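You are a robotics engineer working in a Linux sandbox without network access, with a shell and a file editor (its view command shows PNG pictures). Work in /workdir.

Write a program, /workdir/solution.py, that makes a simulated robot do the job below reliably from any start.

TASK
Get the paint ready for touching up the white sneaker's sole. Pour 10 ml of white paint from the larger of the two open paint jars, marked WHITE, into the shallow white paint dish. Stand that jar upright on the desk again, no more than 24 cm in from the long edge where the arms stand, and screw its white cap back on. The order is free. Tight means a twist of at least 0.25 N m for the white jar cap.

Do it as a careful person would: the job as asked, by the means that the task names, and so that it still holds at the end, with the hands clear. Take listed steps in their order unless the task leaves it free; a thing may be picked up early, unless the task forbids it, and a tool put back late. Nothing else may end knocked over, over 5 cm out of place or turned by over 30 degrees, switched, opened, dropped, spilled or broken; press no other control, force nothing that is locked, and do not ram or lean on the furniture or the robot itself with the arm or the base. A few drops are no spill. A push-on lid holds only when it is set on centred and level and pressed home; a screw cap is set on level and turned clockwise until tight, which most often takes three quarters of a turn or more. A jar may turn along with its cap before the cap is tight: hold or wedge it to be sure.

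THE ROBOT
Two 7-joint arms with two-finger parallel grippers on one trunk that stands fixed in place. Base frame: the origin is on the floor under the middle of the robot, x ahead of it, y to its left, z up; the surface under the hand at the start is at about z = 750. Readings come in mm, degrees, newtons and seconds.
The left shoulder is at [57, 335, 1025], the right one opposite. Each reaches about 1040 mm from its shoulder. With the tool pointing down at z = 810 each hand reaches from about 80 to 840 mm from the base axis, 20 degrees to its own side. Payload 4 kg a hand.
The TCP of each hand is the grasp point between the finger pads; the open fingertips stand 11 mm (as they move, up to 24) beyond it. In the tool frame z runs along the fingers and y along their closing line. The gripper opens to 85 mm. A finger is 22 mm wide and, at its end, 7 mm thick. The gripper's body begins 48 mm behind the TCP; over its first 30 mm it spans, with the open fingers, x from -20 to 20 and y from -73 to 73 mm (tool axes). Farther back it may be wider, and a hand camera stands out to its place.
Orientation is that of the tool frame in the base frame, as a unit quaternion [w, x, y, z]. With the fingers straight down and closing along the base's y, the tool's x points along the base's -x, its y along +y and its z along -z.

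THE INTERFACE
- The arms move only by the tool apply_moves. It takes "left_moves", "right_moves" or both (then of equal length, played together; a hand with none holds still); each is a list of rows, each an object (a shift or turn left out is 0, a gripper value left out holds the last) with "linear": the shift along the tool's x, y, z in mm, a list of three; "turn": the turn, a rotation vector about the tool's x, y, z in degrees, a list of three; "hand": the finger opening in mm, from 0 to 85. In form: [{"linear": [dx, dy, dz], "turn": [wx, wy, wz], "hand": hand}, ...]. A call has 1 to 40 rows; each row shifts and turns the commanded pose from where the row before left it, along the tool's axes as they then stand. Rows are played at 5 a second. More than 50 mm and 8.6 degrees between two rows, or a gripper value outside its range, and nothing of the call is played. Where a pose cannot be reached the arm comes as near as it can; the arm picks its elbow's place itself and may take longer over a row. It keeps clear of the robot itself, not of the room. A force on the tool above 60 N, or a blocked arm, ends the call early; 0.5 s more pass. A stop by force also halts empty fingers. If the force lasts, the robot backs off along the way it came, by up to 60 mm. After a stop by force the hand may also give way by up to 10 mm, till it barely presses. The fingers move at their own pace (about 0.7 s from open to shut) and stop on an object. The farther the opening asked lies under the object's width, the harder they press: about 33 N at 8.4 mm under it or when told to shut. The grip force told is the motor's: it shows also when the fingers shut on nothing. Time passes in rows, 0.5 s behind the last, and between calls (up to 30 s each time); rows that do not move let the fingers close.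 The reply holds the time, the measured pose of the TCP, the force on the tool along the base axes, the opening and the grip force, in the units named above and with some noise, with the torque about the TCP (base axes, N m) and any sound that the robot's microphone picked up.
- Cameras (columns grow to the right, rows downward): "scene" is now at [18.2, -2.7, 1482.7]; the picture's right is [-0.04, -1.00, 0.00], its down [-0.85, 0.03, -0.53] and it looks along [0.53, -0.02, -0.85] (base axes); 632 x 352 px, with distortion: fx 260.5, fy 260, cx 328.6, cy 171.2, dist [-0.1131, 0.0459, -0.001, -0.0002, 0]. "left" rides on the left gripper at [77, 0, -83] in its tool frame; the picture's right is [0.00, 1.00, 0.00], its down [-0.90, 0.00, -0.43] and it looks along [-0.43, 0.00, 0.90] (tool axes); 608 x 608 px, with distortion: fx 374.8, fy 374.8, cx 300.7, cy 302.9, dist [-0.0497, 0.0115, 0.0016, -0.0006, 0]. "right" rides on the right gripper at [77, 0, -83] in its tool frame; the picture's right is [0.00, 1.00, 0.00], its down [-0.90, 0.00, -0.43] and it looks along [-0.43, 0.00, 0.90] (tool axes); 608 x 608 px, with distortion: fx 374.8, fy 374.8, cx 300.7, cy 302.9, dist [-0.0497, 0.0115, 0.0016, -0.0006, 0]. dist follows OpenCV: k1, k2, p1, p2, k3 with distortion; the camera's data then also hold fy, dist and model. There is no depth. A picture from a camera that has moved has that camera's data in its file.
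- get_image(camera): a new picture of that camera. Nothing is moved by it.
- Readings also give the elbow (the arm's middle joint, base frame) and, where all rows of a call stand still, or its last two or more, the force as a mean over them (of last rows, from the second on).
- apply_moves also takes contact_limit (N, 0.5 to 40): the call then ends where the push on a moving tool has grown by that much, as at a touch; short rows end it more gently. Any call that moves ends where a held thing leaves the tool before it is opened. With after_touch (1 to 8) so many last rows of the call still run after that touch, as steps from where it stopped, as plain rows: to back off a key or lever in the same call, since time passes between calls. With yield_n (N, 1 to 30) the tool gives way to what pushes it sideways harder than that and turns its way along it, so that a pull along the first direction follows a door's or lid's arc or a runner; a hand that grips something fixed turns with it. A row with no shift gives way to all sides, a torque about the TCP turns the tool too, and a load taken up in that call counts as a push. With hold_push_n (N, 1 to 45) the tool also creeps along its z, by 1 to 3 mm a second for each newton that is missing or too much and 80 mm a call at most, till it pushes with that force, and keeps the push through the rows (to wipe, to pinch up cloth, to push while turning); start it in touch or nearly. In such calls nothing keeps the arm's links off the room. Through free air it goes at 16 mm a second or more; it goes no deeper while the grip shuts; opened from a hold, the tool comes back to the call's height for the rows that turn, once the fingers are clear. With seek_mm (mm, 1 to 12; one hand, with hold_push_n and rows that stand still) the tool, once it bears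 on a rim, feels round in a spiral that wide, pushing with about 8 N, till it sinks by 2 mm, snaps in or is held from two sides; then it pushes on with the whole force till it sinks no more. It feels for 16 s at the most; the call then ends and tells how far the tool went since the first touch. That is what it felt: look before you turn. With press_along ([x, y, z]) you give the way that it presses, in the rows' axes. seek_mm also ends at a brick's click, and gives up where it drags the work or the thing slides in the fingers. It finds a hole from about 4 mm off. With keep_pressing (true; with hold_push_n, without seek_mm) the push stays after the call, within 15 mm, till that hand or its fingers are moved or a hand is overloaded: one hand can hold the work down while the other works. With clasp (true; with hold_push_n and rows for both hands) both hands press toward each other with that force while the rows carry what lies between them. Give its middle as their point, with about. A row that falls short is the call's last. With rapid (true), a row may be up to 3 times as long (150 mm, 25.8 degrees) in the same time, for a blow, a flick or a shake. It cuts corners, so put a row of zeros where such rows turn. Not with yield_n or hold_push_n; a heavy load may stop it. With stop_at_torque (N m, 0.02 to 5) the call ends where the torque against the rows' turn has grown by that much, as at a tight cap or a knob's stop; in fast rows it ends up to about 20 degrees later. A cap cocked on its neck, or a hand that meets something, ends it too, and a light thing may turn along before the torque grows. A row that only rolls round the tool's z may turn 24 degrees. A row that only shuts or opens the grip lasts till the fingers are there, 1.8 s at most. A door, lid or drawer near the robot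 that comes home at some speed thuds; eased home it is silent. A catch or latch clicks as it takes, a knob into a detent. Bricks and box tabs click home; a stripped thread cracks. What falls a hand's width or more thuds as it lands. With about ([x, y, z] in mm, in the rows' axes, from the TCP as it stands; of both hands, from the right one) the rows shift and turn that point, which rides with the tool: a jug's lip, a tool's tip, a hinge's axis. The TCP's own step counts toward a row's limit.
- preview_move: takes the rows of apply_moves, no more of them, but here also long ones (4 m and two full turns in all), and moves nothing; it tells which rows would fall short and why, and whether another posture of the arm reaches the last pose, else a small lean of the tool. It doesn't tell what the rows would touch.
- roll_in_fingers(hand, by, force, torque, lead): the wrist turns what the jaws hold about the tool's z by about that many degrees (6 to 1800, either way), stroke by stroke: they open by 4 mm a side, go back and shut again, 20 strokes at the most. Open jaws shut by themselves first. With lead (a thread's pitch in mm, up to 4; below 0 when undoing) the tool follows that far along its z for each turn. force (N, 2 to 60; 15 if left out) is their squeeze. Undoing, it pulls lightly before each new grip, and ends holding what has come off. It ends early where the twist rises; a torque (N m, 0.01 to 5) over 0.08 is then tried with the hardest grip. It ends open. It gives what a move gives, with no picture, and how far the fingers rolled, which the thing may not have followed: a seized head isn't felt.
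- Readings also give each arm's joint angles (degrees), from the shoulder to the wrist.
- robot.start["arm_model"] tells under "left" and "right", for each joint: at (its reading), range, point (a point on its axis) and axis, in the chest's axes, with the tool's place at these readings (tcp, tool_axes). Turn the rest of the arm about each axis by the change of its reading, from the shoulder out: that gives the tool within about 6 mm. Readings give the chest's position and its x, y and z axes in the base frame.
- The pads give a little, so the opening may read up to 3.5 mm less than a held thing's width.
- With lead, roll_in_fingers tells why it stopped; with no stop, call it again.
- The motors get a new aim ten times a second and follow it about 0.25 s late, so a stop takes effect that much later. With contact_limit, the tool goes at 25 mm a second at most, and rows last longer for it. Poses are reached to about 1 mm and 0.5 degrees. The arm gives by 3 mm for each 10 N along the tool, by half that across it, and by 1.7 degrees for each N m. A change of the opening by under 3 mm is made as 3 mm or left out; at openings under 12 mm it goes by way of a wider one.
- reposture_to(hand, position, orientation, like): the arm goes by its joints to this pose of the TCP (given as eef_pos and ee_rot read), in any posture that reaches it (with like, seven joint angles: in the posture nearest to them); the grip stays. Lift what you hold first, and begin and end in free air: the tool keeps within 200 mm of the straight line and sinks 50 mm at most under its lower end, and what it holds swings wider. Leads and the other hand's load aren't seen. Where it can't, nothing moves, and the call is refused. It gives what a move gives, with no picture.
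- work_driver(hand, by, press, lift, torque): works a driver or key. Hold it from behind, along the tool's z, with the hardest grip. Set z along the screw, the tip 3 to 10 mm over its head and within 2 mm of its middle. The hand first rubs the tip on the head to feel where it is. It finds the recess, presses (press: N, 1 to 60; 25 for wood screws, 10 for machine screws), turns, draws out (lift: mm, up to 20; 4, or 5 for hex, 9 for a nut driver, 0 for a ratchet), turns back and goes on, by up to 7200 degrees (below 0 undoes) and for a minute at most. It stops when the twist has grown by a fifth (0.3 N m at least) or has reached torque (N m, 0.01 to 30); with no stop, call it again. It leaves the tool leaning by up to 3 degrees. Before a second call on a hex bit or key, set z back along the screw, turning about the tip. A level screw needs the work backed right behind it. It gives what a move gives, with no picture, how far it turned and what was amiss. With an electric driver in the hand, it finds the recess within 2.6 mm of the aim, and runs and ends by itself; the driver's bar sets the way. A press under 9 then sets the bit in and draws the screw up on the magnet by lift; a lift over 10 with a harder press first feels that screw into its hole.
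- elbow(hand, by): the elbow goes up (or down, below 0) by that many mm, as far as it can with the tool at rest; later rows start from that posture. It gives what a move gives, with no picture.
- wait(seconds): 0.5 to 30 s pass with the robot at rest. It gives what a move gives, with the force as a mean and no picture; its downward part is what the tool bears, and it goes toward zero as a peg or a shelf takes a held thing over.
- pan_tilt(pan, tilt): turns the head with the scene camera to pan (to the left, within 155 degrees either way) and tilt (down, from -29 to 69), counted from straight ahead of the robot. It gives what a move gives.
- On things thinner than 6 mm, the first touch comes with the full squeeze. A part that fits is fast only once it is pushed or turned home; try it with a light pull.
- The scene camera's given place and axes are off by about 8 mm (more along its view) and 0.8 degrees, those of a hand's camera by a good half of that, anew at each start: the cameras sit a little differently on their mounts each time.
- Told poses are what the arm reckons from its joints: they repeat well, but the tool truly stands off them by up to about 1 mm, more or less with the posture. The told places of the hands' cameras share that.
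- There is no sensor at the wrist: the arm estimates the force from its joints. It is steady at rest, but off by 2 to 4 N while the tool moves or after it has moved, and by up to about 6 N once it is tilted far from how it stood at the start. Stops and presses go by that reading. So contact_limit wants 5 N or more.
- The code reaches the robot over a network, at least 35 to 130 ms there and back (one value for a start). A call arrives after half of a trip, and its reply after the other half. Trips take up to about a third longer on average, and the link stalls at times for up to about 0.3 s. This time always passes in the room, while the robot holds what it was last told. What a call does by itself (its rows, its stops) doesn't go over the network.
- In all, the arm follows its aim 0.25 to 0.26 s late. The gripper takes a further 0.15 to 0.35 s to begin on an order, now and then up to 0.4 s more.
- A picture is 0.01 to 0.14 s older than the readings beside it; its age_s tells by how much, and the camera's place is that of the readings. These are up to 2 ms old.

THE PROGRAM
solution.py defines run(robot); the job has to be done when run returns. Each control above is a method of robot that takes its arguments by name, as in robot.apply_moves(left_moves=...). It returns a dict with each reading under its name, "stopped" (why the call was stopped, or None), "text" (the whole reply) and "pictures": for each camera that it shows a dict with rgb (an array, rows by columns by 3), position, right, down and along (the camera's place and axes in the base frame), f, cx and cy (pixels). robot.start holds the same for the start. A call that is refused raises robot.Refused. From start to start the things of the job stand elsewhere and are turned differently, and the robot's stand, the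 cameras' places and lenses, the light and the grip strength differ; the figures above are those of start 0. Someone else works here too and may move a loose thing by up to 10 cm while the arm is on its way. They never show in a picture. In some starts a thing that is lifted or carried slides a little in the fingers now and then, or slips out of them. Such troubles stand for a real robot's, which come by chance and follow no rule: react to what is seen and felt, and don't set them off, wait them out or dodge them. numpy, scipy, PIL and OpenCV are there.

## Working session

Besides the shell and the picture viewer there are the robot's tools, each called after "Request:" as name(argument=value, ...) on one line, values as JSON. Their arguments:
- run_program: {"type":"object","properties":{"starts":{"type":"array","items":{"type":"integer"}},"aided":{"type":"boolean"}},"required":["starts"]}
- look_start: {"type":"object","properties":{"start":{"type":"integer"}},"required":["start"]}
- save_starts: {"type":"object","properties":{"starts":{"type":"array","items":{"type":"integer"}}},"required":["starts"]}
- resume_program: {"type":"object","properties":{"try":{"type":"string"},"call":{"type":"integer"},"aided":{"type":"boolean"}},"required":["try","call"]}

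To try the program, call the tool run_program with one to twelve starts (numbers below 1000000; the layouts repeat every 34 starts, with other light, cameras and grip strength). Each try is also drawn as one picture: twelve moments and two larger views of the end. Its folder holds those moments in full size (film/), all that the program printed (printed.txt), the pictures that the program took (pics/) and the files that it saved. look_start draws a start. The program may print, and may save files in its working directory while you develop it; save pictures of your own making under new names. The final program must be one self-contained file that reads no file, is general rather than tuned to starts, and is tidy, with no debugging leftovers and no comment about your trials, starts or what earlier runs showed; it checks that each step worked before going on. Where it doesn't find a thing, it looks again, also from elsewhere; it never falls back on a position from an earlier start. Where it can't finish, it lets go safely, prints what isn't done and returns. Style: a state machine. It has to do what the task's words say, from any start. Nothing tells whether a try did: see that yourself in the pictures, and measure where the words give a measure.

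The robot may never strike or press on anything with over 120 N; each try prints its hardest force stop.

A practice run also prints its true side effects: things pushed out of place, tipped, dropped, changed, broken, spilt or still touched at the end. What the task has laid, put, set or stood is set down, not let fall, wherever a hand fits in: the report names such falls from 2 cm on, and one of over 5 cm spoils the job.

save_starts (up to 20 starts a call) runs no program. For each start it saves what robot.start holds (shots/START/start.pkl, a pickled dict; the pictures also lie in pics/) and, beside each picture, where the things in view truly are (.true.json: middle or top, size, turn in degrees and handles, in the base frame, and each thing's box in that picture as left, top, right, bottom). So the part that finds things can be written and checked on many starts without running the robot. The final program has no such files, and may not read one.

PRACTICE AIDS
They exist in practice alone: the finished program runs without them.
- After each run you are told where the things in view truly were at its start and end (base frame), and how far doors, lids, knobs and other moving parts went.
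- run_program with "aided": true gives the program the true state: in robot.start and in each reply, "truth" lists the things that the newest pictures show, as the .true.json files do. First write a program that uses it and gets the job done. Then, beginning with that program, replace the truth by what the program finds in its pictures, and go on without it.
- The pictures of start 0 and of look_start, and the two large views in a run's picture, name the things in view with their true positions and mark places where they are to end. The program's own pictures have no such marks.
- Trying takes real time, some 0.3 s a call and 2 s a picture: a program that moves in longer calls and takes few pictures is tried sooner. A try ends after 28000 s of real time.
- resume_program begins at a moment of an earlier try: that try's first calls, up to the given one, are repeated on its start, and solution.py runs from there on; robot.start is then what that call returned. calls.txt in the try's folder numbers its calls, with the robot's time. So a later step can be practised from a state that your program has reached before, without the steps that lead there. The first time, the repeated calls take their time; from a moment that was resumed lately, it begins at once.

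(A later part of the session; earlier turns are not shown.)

Request:
run_program(starts=[0,7,8,12,24,33], aided=true)

```text
start 0: the program ran to its end; ended at 368 s after 268 calls; force stops 0; side effects: none; picture: runs/013_start0/film.png
truly, at the start (base frame, mm): white paint jar middle [301.0, 43.0, 771.0], turned -163.0 degrees; white paint dish middle [396.0, -76.0, 764.0], turned -131.0 degrees; bare desk edge top [380.0, -25.0, 750.0], turned 180.0 degrees; black jar cap middle [536.0, 272.0, 789.0], turned -90.0 degrees; yellow jar cap middle [534.0, 196.0, 789.0], turned -90.0 degrees; black paint jar middle [536.0, 272.0, 771.0], turned -90.0 degrees; red jar cap middle [597.0, 216.0, 789.0], turned -90.0 degrees; yellow paint jar middle [534.0, 196.0, 771.0], turned -90.0 degrees; red paint jar middle [597.0, 216.0, 771.0], turned -90.0 degrees; white jar cap middle [380.0, 180.0, 756.0], turned 180.0 degrees; green jar cap middle [660.0, 228.0, 789.0], turned -90.0 degrees; rinsing cup middle [546.0, -213.0, 793.0], turned 180.0 degrees; yellow paint brush middle [534.0, -369.0, 837.0], turned -178.0 degrees; red paint brush middle [534.0, -382.0, 838.0], turned 179.0 degrees; green paint jar middle [660.0, 228.0, 771.0], turned -90.0 degrees; wax dauber middle [542.0, -292.0, 785.0], turned 180.0 degrees
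truly, at the end (base frame, mm): white paint jar middle [349.0, 80.0, 771.0], turned -167.0 degrees; white paint dish middle [451.0, -15.0, 764.0], turned -125.0 degrees; bare desk edge top [380.0, -25.0, 750.0], turned 180.0 degrees; kitchen scale middle [640.0, -700.0, 759.0], turned -90.0 degrees; kitchen scale tare button middle [554.0, -755.0, 769.0], slid to -0.0 (shut 0.0, open 2.0); brown sneaker middle [679.0, -485.0, 801.0], turned -176.0 degrees; white shoelace middle [645.0, -855.0, 752.0]; small spray bottle middle [580.0, 620.0, 862.0], turned -150.0 degrees; spare caps drawer middle [925.0, -669.0, 894.0], slid to 0.0 (shut 0.0, open 120.0); red paint brush middle [534.0, -382.0, 838.0], turned 179.0 degrees; sponge middle [570.0, 480.0, 766.0]; yellow paint brush middle [534.0, -369.0, 837.0], turned -178.0 degrees; wedges drawer middle [925.0, -802.0, 894.0], slid to 0.0 (shut 0.0, open 120.0); eyelets drawer middle [925.0, -669.0, 832.0], slid to 0.0 (shut 0.0, open 120.0); black jar cap middle [536.0, 272.0, 789.0], turned -90.0 degrees; brush pot middle [555.0, -375.0, 800.0], turned 180.0 degrees
truly, parts that move: left desk drawer slides from 0 (shut) to 220 (open) mm: 0 at the start, 0 to 0 on the way, 0 at the end; middle desk drawer slides from 0 (shut) to 220 (open) mm: 0 at the start, 0 to 0 on the way, 0 at the end; right desk drawer slides from 0 (shut) to 220 (open) mm: 0 at the start, 0 to 0 on the way, 0 at the end; kitchen scale tare button slides from 0 (shut) to 2 (open) mm: -0 at the start, -0 to -0 on the way, -0 at the end; spare caps drawer slides from 0 (shut) to 120 (open) mm: 0 at the start, 0 to 0 on the way, 0 at the end; eyelets drawer slides from 0 (shut) to 120 (open) mm: 0 at the start, 0 to 0 on the way, 0 at the end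; wedges drawer slides from 0 (shut) to 120 (open) mm: 0 at the start, 0 to 0 on the way, 0 at the end; chalk drawer slides from 0 (shut) to 120 (open) mm: 0 at the start, 0 to 0 on the way, 0 at the end
[56s #38] DISH_TO_SCALE: the dish is not where it was seen
[56s #38] While getting clear: apply_moves was refused: 85.3 is not a number from 0 to 85
[368s #267] Done: 12 g of paint are in the dish, and the jar is shut tight.

start 7: the program ran to its end; ended at 515 s after 425 calls; force stops 0; side effects: paint dish was pushed out of place; picture: runs/013_start7/film.png
truly, at the start (base frame, mm): white paint jar middle [333.0, -102.0, 771.0], turned -37.0 degrees; white paint dish middle [259.0, -291.0, 764.0], turned -117.0 degrees; bare desk edge top [330.0, -75.0, 750.0], turned 180.0 degrees; red paint brush middle [484.0, -432.0, 838.0], turned 179.0 degrees; yellow paint brush middle [484.0, -419.0, 837.0], turned -178.0 degrees; yellow jar cap middle [484.0, 146.0, 789.0], turned -90.0 degrees; brush pot middle [505.0, -425.0, 800.0], turned 180.0 degrees; white jar cap middle [330.0, 130.0, 756.0], turned 180.0 degrees; folded cleaning cloth middle [555.0, 10.0, 753.0], its own corners [[617.0, 80.0, 751.0], [610.0, 80.0, 753.0], [611.0, 76.0, 754.0], [615.0, 73.0, 756.0]], 27% lying open; yellow paint jar middle [484.0, 146.0, 771.0], turned -90.0 degrees; wax dauber middle [492.0, -342.0, 785.0], turned 180.0 degrees; red jar cap middle [547.0, 166.0, 789.0], turned -90.0 degrees; rinsing cup middle [496.0, -263.0, 793.0], turned 180.0 degrees; black jar cap middle [486.0, 222.0, 789.0], turned -90.0 degrees; red paint jar middle [547.0, 166.0, 771.0], turned -90.0 degrees; open wax tin middle [590.0, -395.0, 760.0], turned 180.0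 degrees
truly, at the end (base frame, mm): white paint jar middle [352.0, -715.0, 771.0], turned -84.0 degrees; white paint dish middle [587.0, -700.0, 782.0], turned 174.0 degrees; bare desk edge top [330.0, -75.0, 750.0], turned 180.0 degrees; black jar cap middle [486.0, 222.0, 789.0], turned -90.0 degrees; white jar cap middle [330.0, 130.0, 756.0], turned 180.0 degrees; yellow jar cap middle [484.0, 146.0, 789.0], turned -90.0 degrees; small spray bottle middle [530.0, 570.0, 862.0], turned -150.0 degrees; black paint jar middle [486.0, 222.0, 771.0], turned -90.0 degrees; yellow paint jar middle [484.0, 146.0, 771.0], turned -90.0 degrees; red jar cap middle [547.0, 166.0, 789.0], turned -90.0 degrees; sponge middle [520.0, 430.0, 766.0]; red paint jar middle [547.0, 166.0, 771.0], turned -90.0 degrees; green jar cap middle [610.0, 178.0, 789.0], turned -90.0 degrees; water bottle middle [530.0, 720.0, 856.0], turned 180.0 degrees; green paint jar middle [610.0, 178.0, 771.0], turned -90.0 degrees; left desk drawer middle [309.0, 485.0, 633.0], slid to 0.0 (shut 0.0, open 220.0)
truly, parts that move: left desk drawer slides from 0 (shut) to 220 (open) mm: 0 at the start, 0 to 0 on the way, 0 at the end; middle desk drawer slides from 0 (shut) to 220 (open) mm: 0 at the start, 0 to 0 on the way, 0 at the end; kitchen scale tare button slides from 0 (shut) to 2 (open) mm: -0 at the start, -0 to -0 on the way, -0 at the end; chalk drawer slides from 0 (shut) to 120 (open) mm: 0 at the start, 0 to 0 on the way, 0 at the end; eyelets drawer slides from 0 (shut) to 120 (open) mm: 0 at the start, 0 to 0 on the way, 0 at the end; right desk drawer slides from 0 (shut) to 220 (open) mm: 0 at the start, 0 to 0 on the way, 0 at the end
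[55s #38] DISH_TO_SCALE: the dish is not where it was seen
[55s #38] While getting clear: apply_moves was refused: 85.3 is not a number from 0 to 85
[89s #63] DISH_TO_SCALE: the dish slipped in the fingers
[129s #90] DISH_TO_SCALE: the dish slipped in the fingers
[136s #94] While getting clear: apply_moves was refused: 85.3 is not a number from 0 to 85
[209s #147] POUR: the jar slipped in the fingers
[303s #232] POUR: the jar slipped in the fingers
[333s #257] STAND_JAR: the jar is not where it was seen
[357s #278] STAND_JAR: the jar is not where it was seen
[381s #299] STAND_JAR: the jar is not where it was seen
[404s #320] STAND_JAR: the jar is not where it was seen
[427s #341] STAND_JAR: the jar is not where it was seen
[449s #362] STAND_JAR: the jar is not where it was seen
[473s #383] STAND_JAR: the jar is not where it was seen
[497s #404] STAND_JAR: the jar is not where it was seen
[515s #423] Not done: putting the dish back; screwing the cap on tight; checking that the jar stands near the edge

start 8: the program ran to its end; ended at 403 s after 329 calls; force stops 0; side effects: paint dish was pushed out of place; picture: runs/013_start8/film.png
truly, at the start (base frame, mm): white paint jar middle [408.0, -10.0, 771.0], turned -148.0 degrees; white paint dish middle [382.0, -356.0, 764.0], turned -14.0 degrees; bare desk edge top [330.0, -75.0, 750.0], turned -180.0 degrees; red paint brush middle [485.0, -432.0, 838.0], turned 179.0 degrees; yellow paint brush middle [484.0, -419.0, 837.0], turned -178.0 degrees; yellow jar cap middle [484.0, 146.0, 789.0], turned -90.0 degrees; brush pot middle [505.0, -425.0, 800.0], turned 180.0 degrees; red jar cap middle [547.0, 166.0, 789.0], turned -90.0 degrees; yellow paint jar middle [484.0, 146.0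, 771.0], turned -90.0 degrees; black jar cap middle [486.0, 222.0, 789.0], turned -90.0 degrees; wax dauber middle [492.0, -342.0, 785.0], turned -180.0 degrees; red paint jar middle [547.0, 166.0, 771.0], turned -90.0 degrees; green jar cap middle [610.0, 178.0, 789.0], turned -90.0 degrees; black paint jar middle [486.0, 222.0, 771.0], turned -90.0 degrees; white jar cap middle [330.0, 130.0, 756.0], turned -180.0 degrees; rinsing cup middle [496.0, -263.0, 793.0], turned 180.0 degrees
truly, at the end (base frame, mm): white paint jar middle [408.0, -10.0, 771.0], turned -148.0 degrees; white paint dish middle [586.0, -699.0, 782.0], turned -104.0 degrees; bare desk edge top [330.0, -75.0, 750.0], turned -180.0 degrees; black jar cap middle [486.0, 222.0, 789.0], turned -90.0 degrees; white jar cap middle [330.0, 130.0, 756.0], turned -180.0 degrees; black paint jar middle [486.0, 222.0, 771.0], turned -90.0 degrees; yellow jar cap middle [484.0, 146.0, 789.0], turned -90.0 degrees; yellow paint jar middle [484.0, 146.0, 771.0], turned -90.0 degrees; small spray bottle middle [530.0, 570.0, 862.0], turned -150.0 degrees; red jar cap middle [547.0, 166.0, 789.0], turned -90.0 degrees; red paint jar middle [547.0, 166.0, 771.0], turned -90.0 degrees; sponge middle [520.0, 430.0, 766.0]; green jar cap middle [610.0, 178.0, 789.0], turned -90.0 degrees; green paint jar middle [610.0, 178.0, 771.0], turned -90.0 degrees; water bottle middle [530.0, 720.0, 856.0], turned -180.0 degrees; left desk drawer middle [309.0, 485.0, 633.0], slid to 0.0 (shut 0.0, open 220.0)
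truly, parts that move: left desk drawer slides from 0 (shut) to 220 (open) mm: 0 at the start, 0 to 0 on the way, 0 at the end; middle desk drawer slides from 0 (shut) to 220 (open) mm: 0 at the start, 0 to 0 on the way, 0 at the end; kitchen scale tare button slides from 0 (shut) to 2 (open) mm: -0 at the start, -0 to -0 on the way, -0 at the end; spare caps drawer slides from 0 (shut) to 120 (open) mm: 0 at the start, 0 to 0 on the way, 0 at the end; eyelets drawer slides from 0 (shut) to 120 (open) mm: 0 at the start, 0 to 0 on the way, 0 at the end; right desk drawer slides from 0 (shut) to 220 (open) mm: 0 at the start, 0 to 0 on the way, 0 at the end; chalk drawer slides from 0 (shut) to 120 (open) mm: 0 at the start, 0 to 0 on the way, 0 at the end
[97s #67] POUR: the jar is not where it was seen
[123s #88] POUR: the jar is not where it was seen
[143s #107] SURVEY: not found: jar
[165s #125] POUR: the jar is not where it was seen
[194s #146] POUR: the jar is not where it was seen
[216s #165] SURVEY: not found: jar
[239s #183] POUR: the jar is not where it was seen
[260s #202] SURVEY: not found: jar
[281s #220] POUR: the jar is not where it was seen
[309s #241] POUR: the jar is not where it was seen
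[331s #260] SURVEY: not found: jar
[345s #276] SURVEY: not found: jar
[366s #294] POUR: the jar is not where it was seen
[388s #313] SURVEY: not found: jar
[402s #329] Not done: pouring 10 ml of paint into the dish; putting the dish back; screwing the cap on tight; checking that the jar stands near the edge

start 12: the program ran to its end; ended at 440 s after 330 calls; force stops 0; side effects: none; picture: runs/013_start12/film.png
truly, at the start (base frame, mm): white paint jar middle [359.0, -1.0, 771.0], turned -92.0 degrees; white paint dish middle [488.0, -207.0, 764.0], turned -120.0 degrees; bare desk edge top [380.0, -125.0, 750.0], turned 180.0 degrees; yellow jar cap middle [534.0, 96.0, 789.0], turned -90.0 degrees; black jar cap middle [536.0, 172.0, 789.0], turned -90.0 degrees; yellow paint brush middle [534.0, -469.0, 837.0], turned -178.0 degrees; red paint brush middle [534.0, -482.0, 838.0], turned 179.0 degrees; yellow paint jar middle [534.0, 96.0, 771.0], turned -90.0 degrees; red jar cap middle [597.0, 116.0, 789.0], turned -90.0 degrees; white jar cap middle [380.0, 80.0, 756.0], turned 180.0 degrees; rinsing cup middle [546.0, -313.0, 793.0], turned 180.0 degrees; black paint jar middle [536.0, 172.0, 771.0], turned -90.0 degrees; wax dauber middle [542.0, -392.0, 785.0], turned 180.0 degrees; red paint jar middle [597.0, 116.0, 771.0], turned -90.0 degrees; green jar cap middle [660.0, 128.0, 789.0], turned -90.0 degrees; brush pot middle [555.0, -475.0, 800.0], turned 180.0 degrees
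truly, at the end (base frame, mm): white paint jar middle [328.0, 168.0, 771.0], turned -76.0 degrees; white paint dish middle [489.0, -206.0, 764.0], turned -71.0 degrees; bare desk edge top [380.0, -125.0, 750.0], turned 180.0 degrees; kitchen scale middle [640.0, -800.0, 759.0], turned -90.0 degrees; kitchen scale tare button middle [554.0, -855.0, 769.0], slid to -0.0 (shut 0.0, open 2.0); brown sneaker middle [679.0, -585.0, 801.0], turned -176.0 degrees; red paint brush middle [534.0, -482.0, 838.0], turned 179.0 degrees; small spray bottle middle [580.0, 520.0, 862.0], turned -150.0 degrees; yellow paint brush middle [534.0, -469.0, 837.0], turned -178.0 degrees; lid middle [580.0, 670.0, 960.0], turned 180.0 degrees; brush pot middle [555.0, -475.0, 800.0], turned 180.0 degrees; water bottle middle [580.0, 670.0, 856.0], turned 180.0 degrees; sponge middle [570.0, 380.0, 766.0]; spare caps drawer middle [925.0, -769.0, 894.0], slid to 0.0 (shut 0.0, open 120.0); open wax tin middle [640.0, -445.0, 760.0], turned 180.0 degrees; white jar cap middle [328.0, 168.0, 789.0], turned -90.0 degrees
truly, parts that move: left desk drawer slides from 0 (shut) to 220 (open) mm: 0 at the start, 0 to 0 on the way, 0 at the end; middle desk drawer slides from 0 (shut) to 220 (open) mm: 0 at the start, 0 to 0 on the way, 0 at the end; right desk drawer slides from 0 (shut) to 220 (open) mm: 0 at the start, 0 to 0 on the way, 0 at the end; kitchen scale tare button slides from 0 (shut) to 2 (open) mm: -0 at the start, -0 to -0 on the way, -0 at the end; eyelets drawer slides from 0 (shut) to 120 (open) mm: 0 at the start, 0 to 0 on the way, 0 at the end; chalk drawer slides from 0 (shut) to 120 (open) mm: 0 at the start, 0 to 0 on the way, 0 at the end; heel pads drawer slides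 from 0 (shut) to 120 (open) mm: 0 at the start, 0 to 0 on the way, 0 at the end; spare caps drawer slides from 0 (shut) to 120 (open) mm: 0 at the start, 0 to 0 on the way, 0 at the end
[73s #43] DISH_TO_SCALE: the dish slipped in the fingers
[94s #63] SURVEY: not found: jar
[234s #179] STAND_JAR: the jar slipped in the fingers
[278s #212] DISH_HOME: the dish slipped in the fingers
[440s #330] Done: 12 g of paint are in the dish, and the jar is shut tight.

start 24: the program ran to its end; ended at 535 s after 375 calls; force stops 0; side effects: none; picture: runs/013_start24/film.png
truly, at the start (base frame, mm): white paint jar middle [397.0, -214.0, 771.0], turned -77.0 degrees; white paint dish middle [271.0, -41.0, 764.0], turned 95.0 degrees; bare desk edge top [330.0, -125.0, 750.0], turned 180.0 degrees; yellow jar cap middle [484.0, 96.0, 789.0], turned -90.0 degrees; black jar cap middle [486.0, 172.0, 789.0], turned -90.0 degrees; red jar cap middle [547.0, 116.0, 789.0], turned -90.0 degrees; yellow paint jar middle [484.0, 96.0, 771.0], turned -90.0 degrees; yellow paint brush middle [484.0, -469.0, 837.0], turned -178.0 degrees; red paint brush middle [484.0, -482.0, 838.0], turned 179.0 degrees; black paint jar middle [486.0, 172.0, 771.0], turned -90.0 degrees; red paint jar middle [547.0, 116.0, 771.0], turned -90.0 degrees; green jar cap middle [610.0, 128.0, 789.0], turned -90.0 degrees; rinsing cup middle [496.0, -313.0, 793.0], turned 180.0 degrees; white jar cap middle [330.0, 80.0, 756.0], turned 180.0 degrees; wax dauber middle [492.0, -392.0, 785.0], turned 180.0 degrees; green paint jar middle [610.0, 128.0, 771.0], turned -90.0 degrees
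truly, at the end (base frame, mm): white paint jar middle [270.0, 173.0, 771.0], turned 75.0 degrees; white paint dish middle [256.0, -136.0, 764.0], turned 77.0 degrees; bare desk edge top [330.0, -125.0, 750.0], turned 180.0 degrees; kitchen scale middle [590.0, -800.0, 759.0], turned -90.0 degrees; small spray bottle middle [530.0, 520.0, 862.0], turned -150.0 degrees; kitchen scale tare button middle [504.0, -855.0, 769.0], slid to -0.0 (shut 0.0, open 2.0); brown sneaker middle [629.0, -585.0, 801.0], turned -176.0 degrees; red paint brush middle [484.0, -482.0, 838.0], turned 179.0 degrees; yellow paint brush middle [484.0, -469.0, 837.0], turned -178.0 degrees; water bottle middle [530.0, 670.0, 856.0], turned 180.0 degrees; sponge middle [520.0, 380.0, 766.0]; brush pot middle [505.0, -475.0, 800.0], turned 180.0 degrees; eyelets drawer middle [875.0, -769.0, 832.0], slid to 0.0 (shut 0.0, open 120.0); white jar cap middle [270.0, 173.0, 789.0], turned -97.0 degrees; spares chest middle [880.0, -835.0, 845.0], turned 180.0 degrees; left desk drawer middle [309.0, 435.0, 633.0], slid to 0.0 (shut 0.0, open 220.0)
truly, parts that move: left desk drawer slides from 0 (shut) to 220 (open) mm: 0 at the start, 0 to 0 on the way, 0 at the end; middle desk drawer slides from 0 (shut) to 220 (open) mm: 0 at the start, 0 to 0 on the way, 0 at the end; kitchen scale tare button slides from 0 (shut) to 2 (open) mm: -0 at the start, -0 to -0 on the way, -0 at the end; eyelets drawer slides from 0 (shut) to 120 (open) mm: 0 at the start, 0 to 0 on the way, 0 at the end; right desk drawer slides from 0 (shut) to 220 (open) mm: 0 at the start, 0 to 0 on the way, 0 at the end; chalk drawer slides from 0 (shut) to 120 (open) mm: 0 at the start, 0 to 0 on the way, 0 at the end
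[70s #43] DISH_TO_SCALE: the right fingers did not shut on the dish
[113s #72] DISH_TO_SCALE: the dish slipped in the fingers
[119s #76] While getting clear: apply_moves was refused: 85.2 is not a number from 0 to 85
[155s #101] DISH_TO_SCALE: the dish slipped in the fingers
[313s #224] STAND_JAR: the jar slipped in the fingers
[358s #255] DISH_HOME: the dish slipped in the fingers
[364s #259] While getting clear: apply_moves was refused: 85.2 is not a number from 0 to 85
[535s #373] Done: 13 g of paint are in the dish, and the jar is shut tight.

start 33: the program ran to its end; ended at 391 s after 277 calls; force stops 0; side effects: none; picture: runs/013_start33/film.png
truly, at the start (base frame, mm): white paint jar middle [279.0, -71.0, 771.0], turned 156.0 degrees; white paint dish middle [284.0, -182.0, 764.0], turned 100.0 degrees; bare desk edge top [380.0, -25.0, 750.0], turned -180.0 degrees; red paint brush middle [535.0, -382.0, 838.0], turned 179.0 degrees; yellow paint brush middle [534.0, -369.0, 837.0], turned -178.0 degrees; brush pot middle [555.0, -375.0, 800.0], turned 180.0 degrees; wax dauber middle [542.0, -292.0, 785.0], turned -180.0 degrees; rinsing cup middle [546.0, -213.0, 793.0], turned 180.0 degrees; open wax tin middle [640.0, -345.0, 760.0], turned 180.0 degrees; brown sneaker middle [680.0, -485.0, 801.0], turned -176.0 degrees; yellow jar cap middle [534.0, 196.0, 789.0], turned -90.0 degrees; yellow paint jar middle [534.0, 196.0, 771.0], turned -90.0 degrees; white jar cap middle [380.0, 180.0, 756.0], turned -180.0 degrees; red jar cap middle [597.0, 216.0, 789.0], turned -90.0 degrees; black jar cap middle [536.0, 272.0, 789.0], turned -90.0 degrees; folded cleaning cloth middle [605.0, 60.0, 753.0], its own corners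 [[667.0, 130.0, 751.0], [660.0, 131.0, 753.0], [661.0, 127.0, 754.0], [665.0, 123.0, 756.0]], 27% lying open
truly, at the end (base frame, mm): white paint jar middle [366.0, 72.0, 771.0], turned 133.0 degrees; white paint dish middle [284.0, -183.0, 764.0], turned 88.0 degrees; bare desk edge top [380.0, -25.0, 750.0], turned -180.0 degrees; kitchen scale middle [640.0, -700.0, 759.0], turned -90.0 degrees; kitchen scale tare button middle [554.0, -755.0, 769.0], slid to -0.0 (shut 0.0, open 2.0); brown sneaker middle [680.0, -485.0, 801.0], turned -176.0 degrees; white shoelace middle [646.0, -855.0, 752.0]; spare caps drawer middle [925.0, -668.0, 894.0], slid to 0.0 (shut 0.0, open 120.0); small spray bottle trigger middle [607.0, 635.0, 930.0], turned to -0.0 degrees (shut 0.0, open 20.0); red paint brush middle [535.0, -382.0, 838.0], turned 179.0 degrees; small spray bottle middle [580.0, 620.0, 862.0], turned -150.0 degrees; yellow paint brush middle [534.0, -369.0, 837.0], turned -178.0 degrees; sponge middle [570.0, 480.0, 766.0]; eyelets drawer middle [925.0, -668.0, 832.0], slid to 0.0 (shut 0.0, open 120.0); wedges drawer middle [925.0, -801.0, 894.0], slid to 0.0 (shut 0.0, open 120.0); brush pot middle [555.0, -375.0, 800.0], turned 180.0 degrees
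truly, parts that move: small spray bottle trigger turns from 0 (shut) to 20 (open) degrees: -0 at the start, -0 to -0 on the way, -0 at the end; left desk drawer slides from 0 (shut) to 220 (open) mm: 0 at the start, 0 to 0 on the way, 0 at the end; middle desk drawer slides from 0 (shut) to 220 (open) mm: 0 at the start, 0 to 0 on the way, 0 at the end; kitchen scale tare button slides from 0 (shut) to 2 (open) mm: -0 at the start, -0 to -0 on the way, -0 at the end; wedges drawer slides from 0 (shut) to 120 (open) mm: 0 at the start, 0 to 0 on the way, 0 at the end; eyelets drawer slides from 0 (shut) to 120 (open) mm: 0 at the start, 0 to 0 on the way, 0 at the end; right desk drawer slides from 0 (shut) to 220 (open) mm: 0 at the start, 0 to 0 on the way, 0 at the end; chalk drawer slides from 0 (shut) to 120 (open) mm: 0 at the start, 0 to 0 on the way, 0 at the end
[179s #131] STAND_JAR: the jar slipped in the fingers
[223s #163] DISH_HOME: the dish slipped in the fingers
[229s #167] While getting clear: apply_moves was refused: 85.2 is not a number from 0 to 85
[391s #276] Done: 12 g of paint are in the dish, and the jar is shut tight.
```

```bash
cd /workdir && for s in 0 7 8 12 24 33; do echo "== $s"; grep -E 'mount|spot|sight' runs/013_start$s/log.txt | sed 's/^ *//; s/sight [a-z]* \[[^]]*\]//; s/(.err., //; s/spot //' | tr '\n' ' ' | cut -c1-900; echo; grep best runs/013_start$s/log.txt | awk '{k=$2; v=$3; if ($3=="on") {k="lid"; v=$6}; a[k]=a[k]" "v} END{for(k in a) print "   ",k,a[k]}'; grep weigh runs/013_start$s/log.txt | awk '{printf "%d:%d ",$2,$3}'; echo; grep cap_turn runs/013_start$s/log.txt | awk '{printf "%d ",$2}'; echo; done
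```

```text
== 0
cap 0.74 cap 0.4 cap 0.8 mount [4.0, -1.85, -5.21, 0.19, 0.69, -0.15] [380.5, 178.5, 762.0] 0.51 dish 0.3 dish 0.54  [0.5, -1.1]) jar 0.47  [-0.1, -0.1]) dish 0.48  [-0.5, -1.2]) dish 0.58  [-0.8, -0.9]) dish 0.46  [1.0, -0.8]) cap 0.78  [0.2, -1.2]) jar 0.56  [0.2, -0.5]) #239 336.1 r n8 [348.3, 80.0, 812.7] -99.2 89.8 w 42.9 32.9 F [1.8, 0.9, 1.6] Tz -0.14 J [63, 42, 13, 93, -12, 47, -144] stopped in row 6 (right hand): the torque grew by the amount asked; the commanded pose is now the measured one 

    jar  0.7 0.59 0.57 0.66 0.66
    dish  0.79 0.82 0.72 0.64 0.77 0.79
    cap  0.87 0.87 0.85 0.85 0.87 0.87
    lid  0.85
22:18 24:18 26:18 28:18 30:18 22:18 32:18 36:18 40:18 44:19 44:20 44:20 48:22 48:23 48:24 48:24 50:24 52:25 52:26 52:27 52:28 52:28 53:29 53:29 54:29 55:30 22:30 
56 112 168 223 261 264 268 272 275 
== 7
cap 0.95 cap 0.68 cap 0.96 mount [3.33, -1.11, 3.2, 0.08, -0.21, -0.05] [329.8, 129.1, 762.0] 0.68 dish 0.09 dish 0.78  [-0.6, -1.0]) dish 0.81  [0.5, -0.6]) dish 0.68  [0.3, -0.8]) jar 0.46  [-0.4, -0.0]) jar 0.53  [0.1, -0.1]) dish 0.51  [0.0, -1.2]) jar 0.0 jar 0.0 jar 0.0 jar 0.0 jar 0.0 jar 0.0 jar 0.0 jar 0.0 

    jar  0.7 0.63 0.59 0.65 0.61 0.49 0.64 0.65 0.73 0.65 0.75 0.68 0.67 0.77 0.69
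    dish  0.76 0.67 0.71 0.81 0.69 0.71 0.59 0.68 0.64 0.57 0.66 0.68 0.56 0.64 0.63
    cap  0.97 0.96 0.97 0.96 0.96 0.96 0.96 0.96 0.96 0.96 0.96 0.96 0.96 0.96 0.96 0.96
22:18 24:18 26:18 28:18 30:18 22:18 32:18 36:18 40:18 44:18 48:18 52:18 56:20 56:21 56:21 60:21 64:23 64:25 64:25 66:27 66:27 67:28 67:29 67:30 22:30 

== 8
cap 0.59 cap 0.3 cap 0.62 mount [1.06, 2.59, -7.15, 0.24, 0.02, 0.28] [329.3, 129.7, 762.0] 0.62 dish 0.79  [-0.8, 0.4]) jar 0.37 jar 0.38 jar 0.36 jar 0.35 jar 0.38 jar 0.37 jar 0.38 jar 0.38 

    jar  0.52 0.5 0.41 0.0 0.49 0.4 0.0 0.48 0.0 0.42 0.5 0.0 0.0 0.5 0.0 0.42
    dish  0.76 0.62 0.64 0.71 0.71 0.7 0.68 0.66 0.69 0.69 0.65 0.71 0.68 0.68 0.68 0.7
    cap  0.93 0.96 0.96 0.96 0.95 0.97 0.96 0.96 0.96 0.96 0.95 0.97 0.96 0.96 0.97 0.96 0.96


== 12
cap 0.96 cap 0.68 cap 0.97 mount [-1.34, 3.3, 4.07, -0.74, 0.38, 0.13] [379.8, 79.7, 762.0] 0.37 dish 0.78  [-0.2, 0.2]) dish 0.76  [0.6, 0.9]) jar 0.42  [-0.1, 1.2]) dish 0.54  [0.8, -1.0]) dish 0.69  [0.4, 0.4]) dish 0.76  [-0.1, 0.2]) dish 0.72  [-0.5, 0.2]) cap 0.91  [-0.0, -0.3]) jar 0.6  [0.5, -0.1]) #305 412.4 r n8 [327.4, 165.8, 813.3] -104.0 90.3 w 42.8 32.7 F [1.0, 2.6, -0.7] Tz -0.07 J [72, 48, 19, 80, -17, 55, -153] stopped in row 7 (right hand): the torque grew by the amount asked; the commanded pose is now the measured one 

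    jar  0.41 0.0 0.45 0.4 0.68 0.69 0.69
    dish  0.74 0.75 0.76 0.66 0.62 0.49 0.77 0.64
    cap  0.97 0.96 0.97 0.93 0.88 0.93 0.95 0.9
    lid  0.96
22:18 24:18 26:18 28:18 30:18 22:18 32:18 36:18 40:18 44:18 48:21 48:22 48:23 48:24 48:24 50:25 50:25 52:26 52:27 52:28 52:28 53:28 54:28 55:29 55:30 22:29 55:29 56:30 22:30 
56 112 167 223 265 269 
== 24
cap 0.93 cap 0.69 cap 0.92 mount [-0.35, -1.78, 6.52, -0.11, -0.16, -0.12] [329.0, 79.2, 762.0] 0.75 dish 0.73  [-0.8, -0.4]) dish 0.71  [-1.2, -0.4]) dish 0.75  [-0.8, 0.7]) dish 0.79  [-0.6, 1.0]) jar 0.63  [-0.9, -0.8]) dish 0.49  [-0.3, -0.4]) dish 0.73  [-0.9, 0.7]) dish 0.67  [-0.9, -0.7]) dish 0.71  [-1.3, -0.6]) cap 0.84  [-0.7, -0.6]) jar 0.57  [-0.7, -0.5]) #344 500.3 r n8 [269.4, 171.2, 812.3] -96.0 90.2 w 44.0 36.1 F [-0.9, -1.4, 0.3] Tz -0.09 J [88, 50, 38, 85, -34, 57, -137] stopped in row 7 (right hand): the torque grew by the amount asked; the commanded pose is now the measured one 

    jar  0.64 0.62 0.62 0.63 0.65 0.74 0.76 0.72
    dish  0.79 0.77 0.78 0.77 0.73 0.72 0.74 0.75 0.76
    cap  0.97 0.96 0.96 0.96 0.96 0.97 0.96 0.96 0.96
    lid  0.96
22:18 24:18 26:18 28:18 30:18 22:18 32:18 36:18 40:18 44:18 48:18 52:19 52:20 52:21 52:21 56:22 56:23 56:24 56:24 58:25 58:25 60:25 62:26 62:27 62:27 63:27 64:28 64:29 64:29 65:29 66:30 22:31 
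55 111 167 223 257 260 264 268 272 275 
== 33
cap 0.76 cap 0.61 cap 0.86 mount [-0.59, -2.79, -5.18, -0.36, -0.23, -0.1] [381.1, 179.4, 762.0] 0.36 dish 0.68  [1.0, -0.7]) jar 0.5  [1.7, -0.8]) dish 0.48  [0.1, -1.5]) dish 0.57  [-0.4, -0.7]) dish 0.66  [1.1, -0.5]) dish 0.71  [0.7, -0.1]) cap 0.89  [0.9, -0.0]) jar 0.65  [0.6, 0.1]) #251 362.9 r n8 [365.9, 71.6, 812.6] -104.4 90.1 w 44.0 24.3 F [-1.2, -0.9, -0.2] Tz -0.12 J [68, 43, 25, 93, -22, 49, -138] stopped in row 7 (right hand): the torque grew by the amount asked; the commanded pose is now the measured one 

    jar  0.68 0.63 0.7 0.69 0.72
    dish  0.59 0.59 0.62 0.58 0.66 0.62
    cap  0.94 0.94 0.95 0.95 0.94 0.94
    lid  0.94
22:18 24:18 26:18 28:18 30:18 22:18 32:18 36:18 40:18 44:18 48:19 48:20 48:20 52:21 52:22 52:23 52:24 52:24 54:25 54:25 56:26 56:27 56:27 57:28 57:28 58:29 58:30 22:30 
56 112 168 224 266 269 
```

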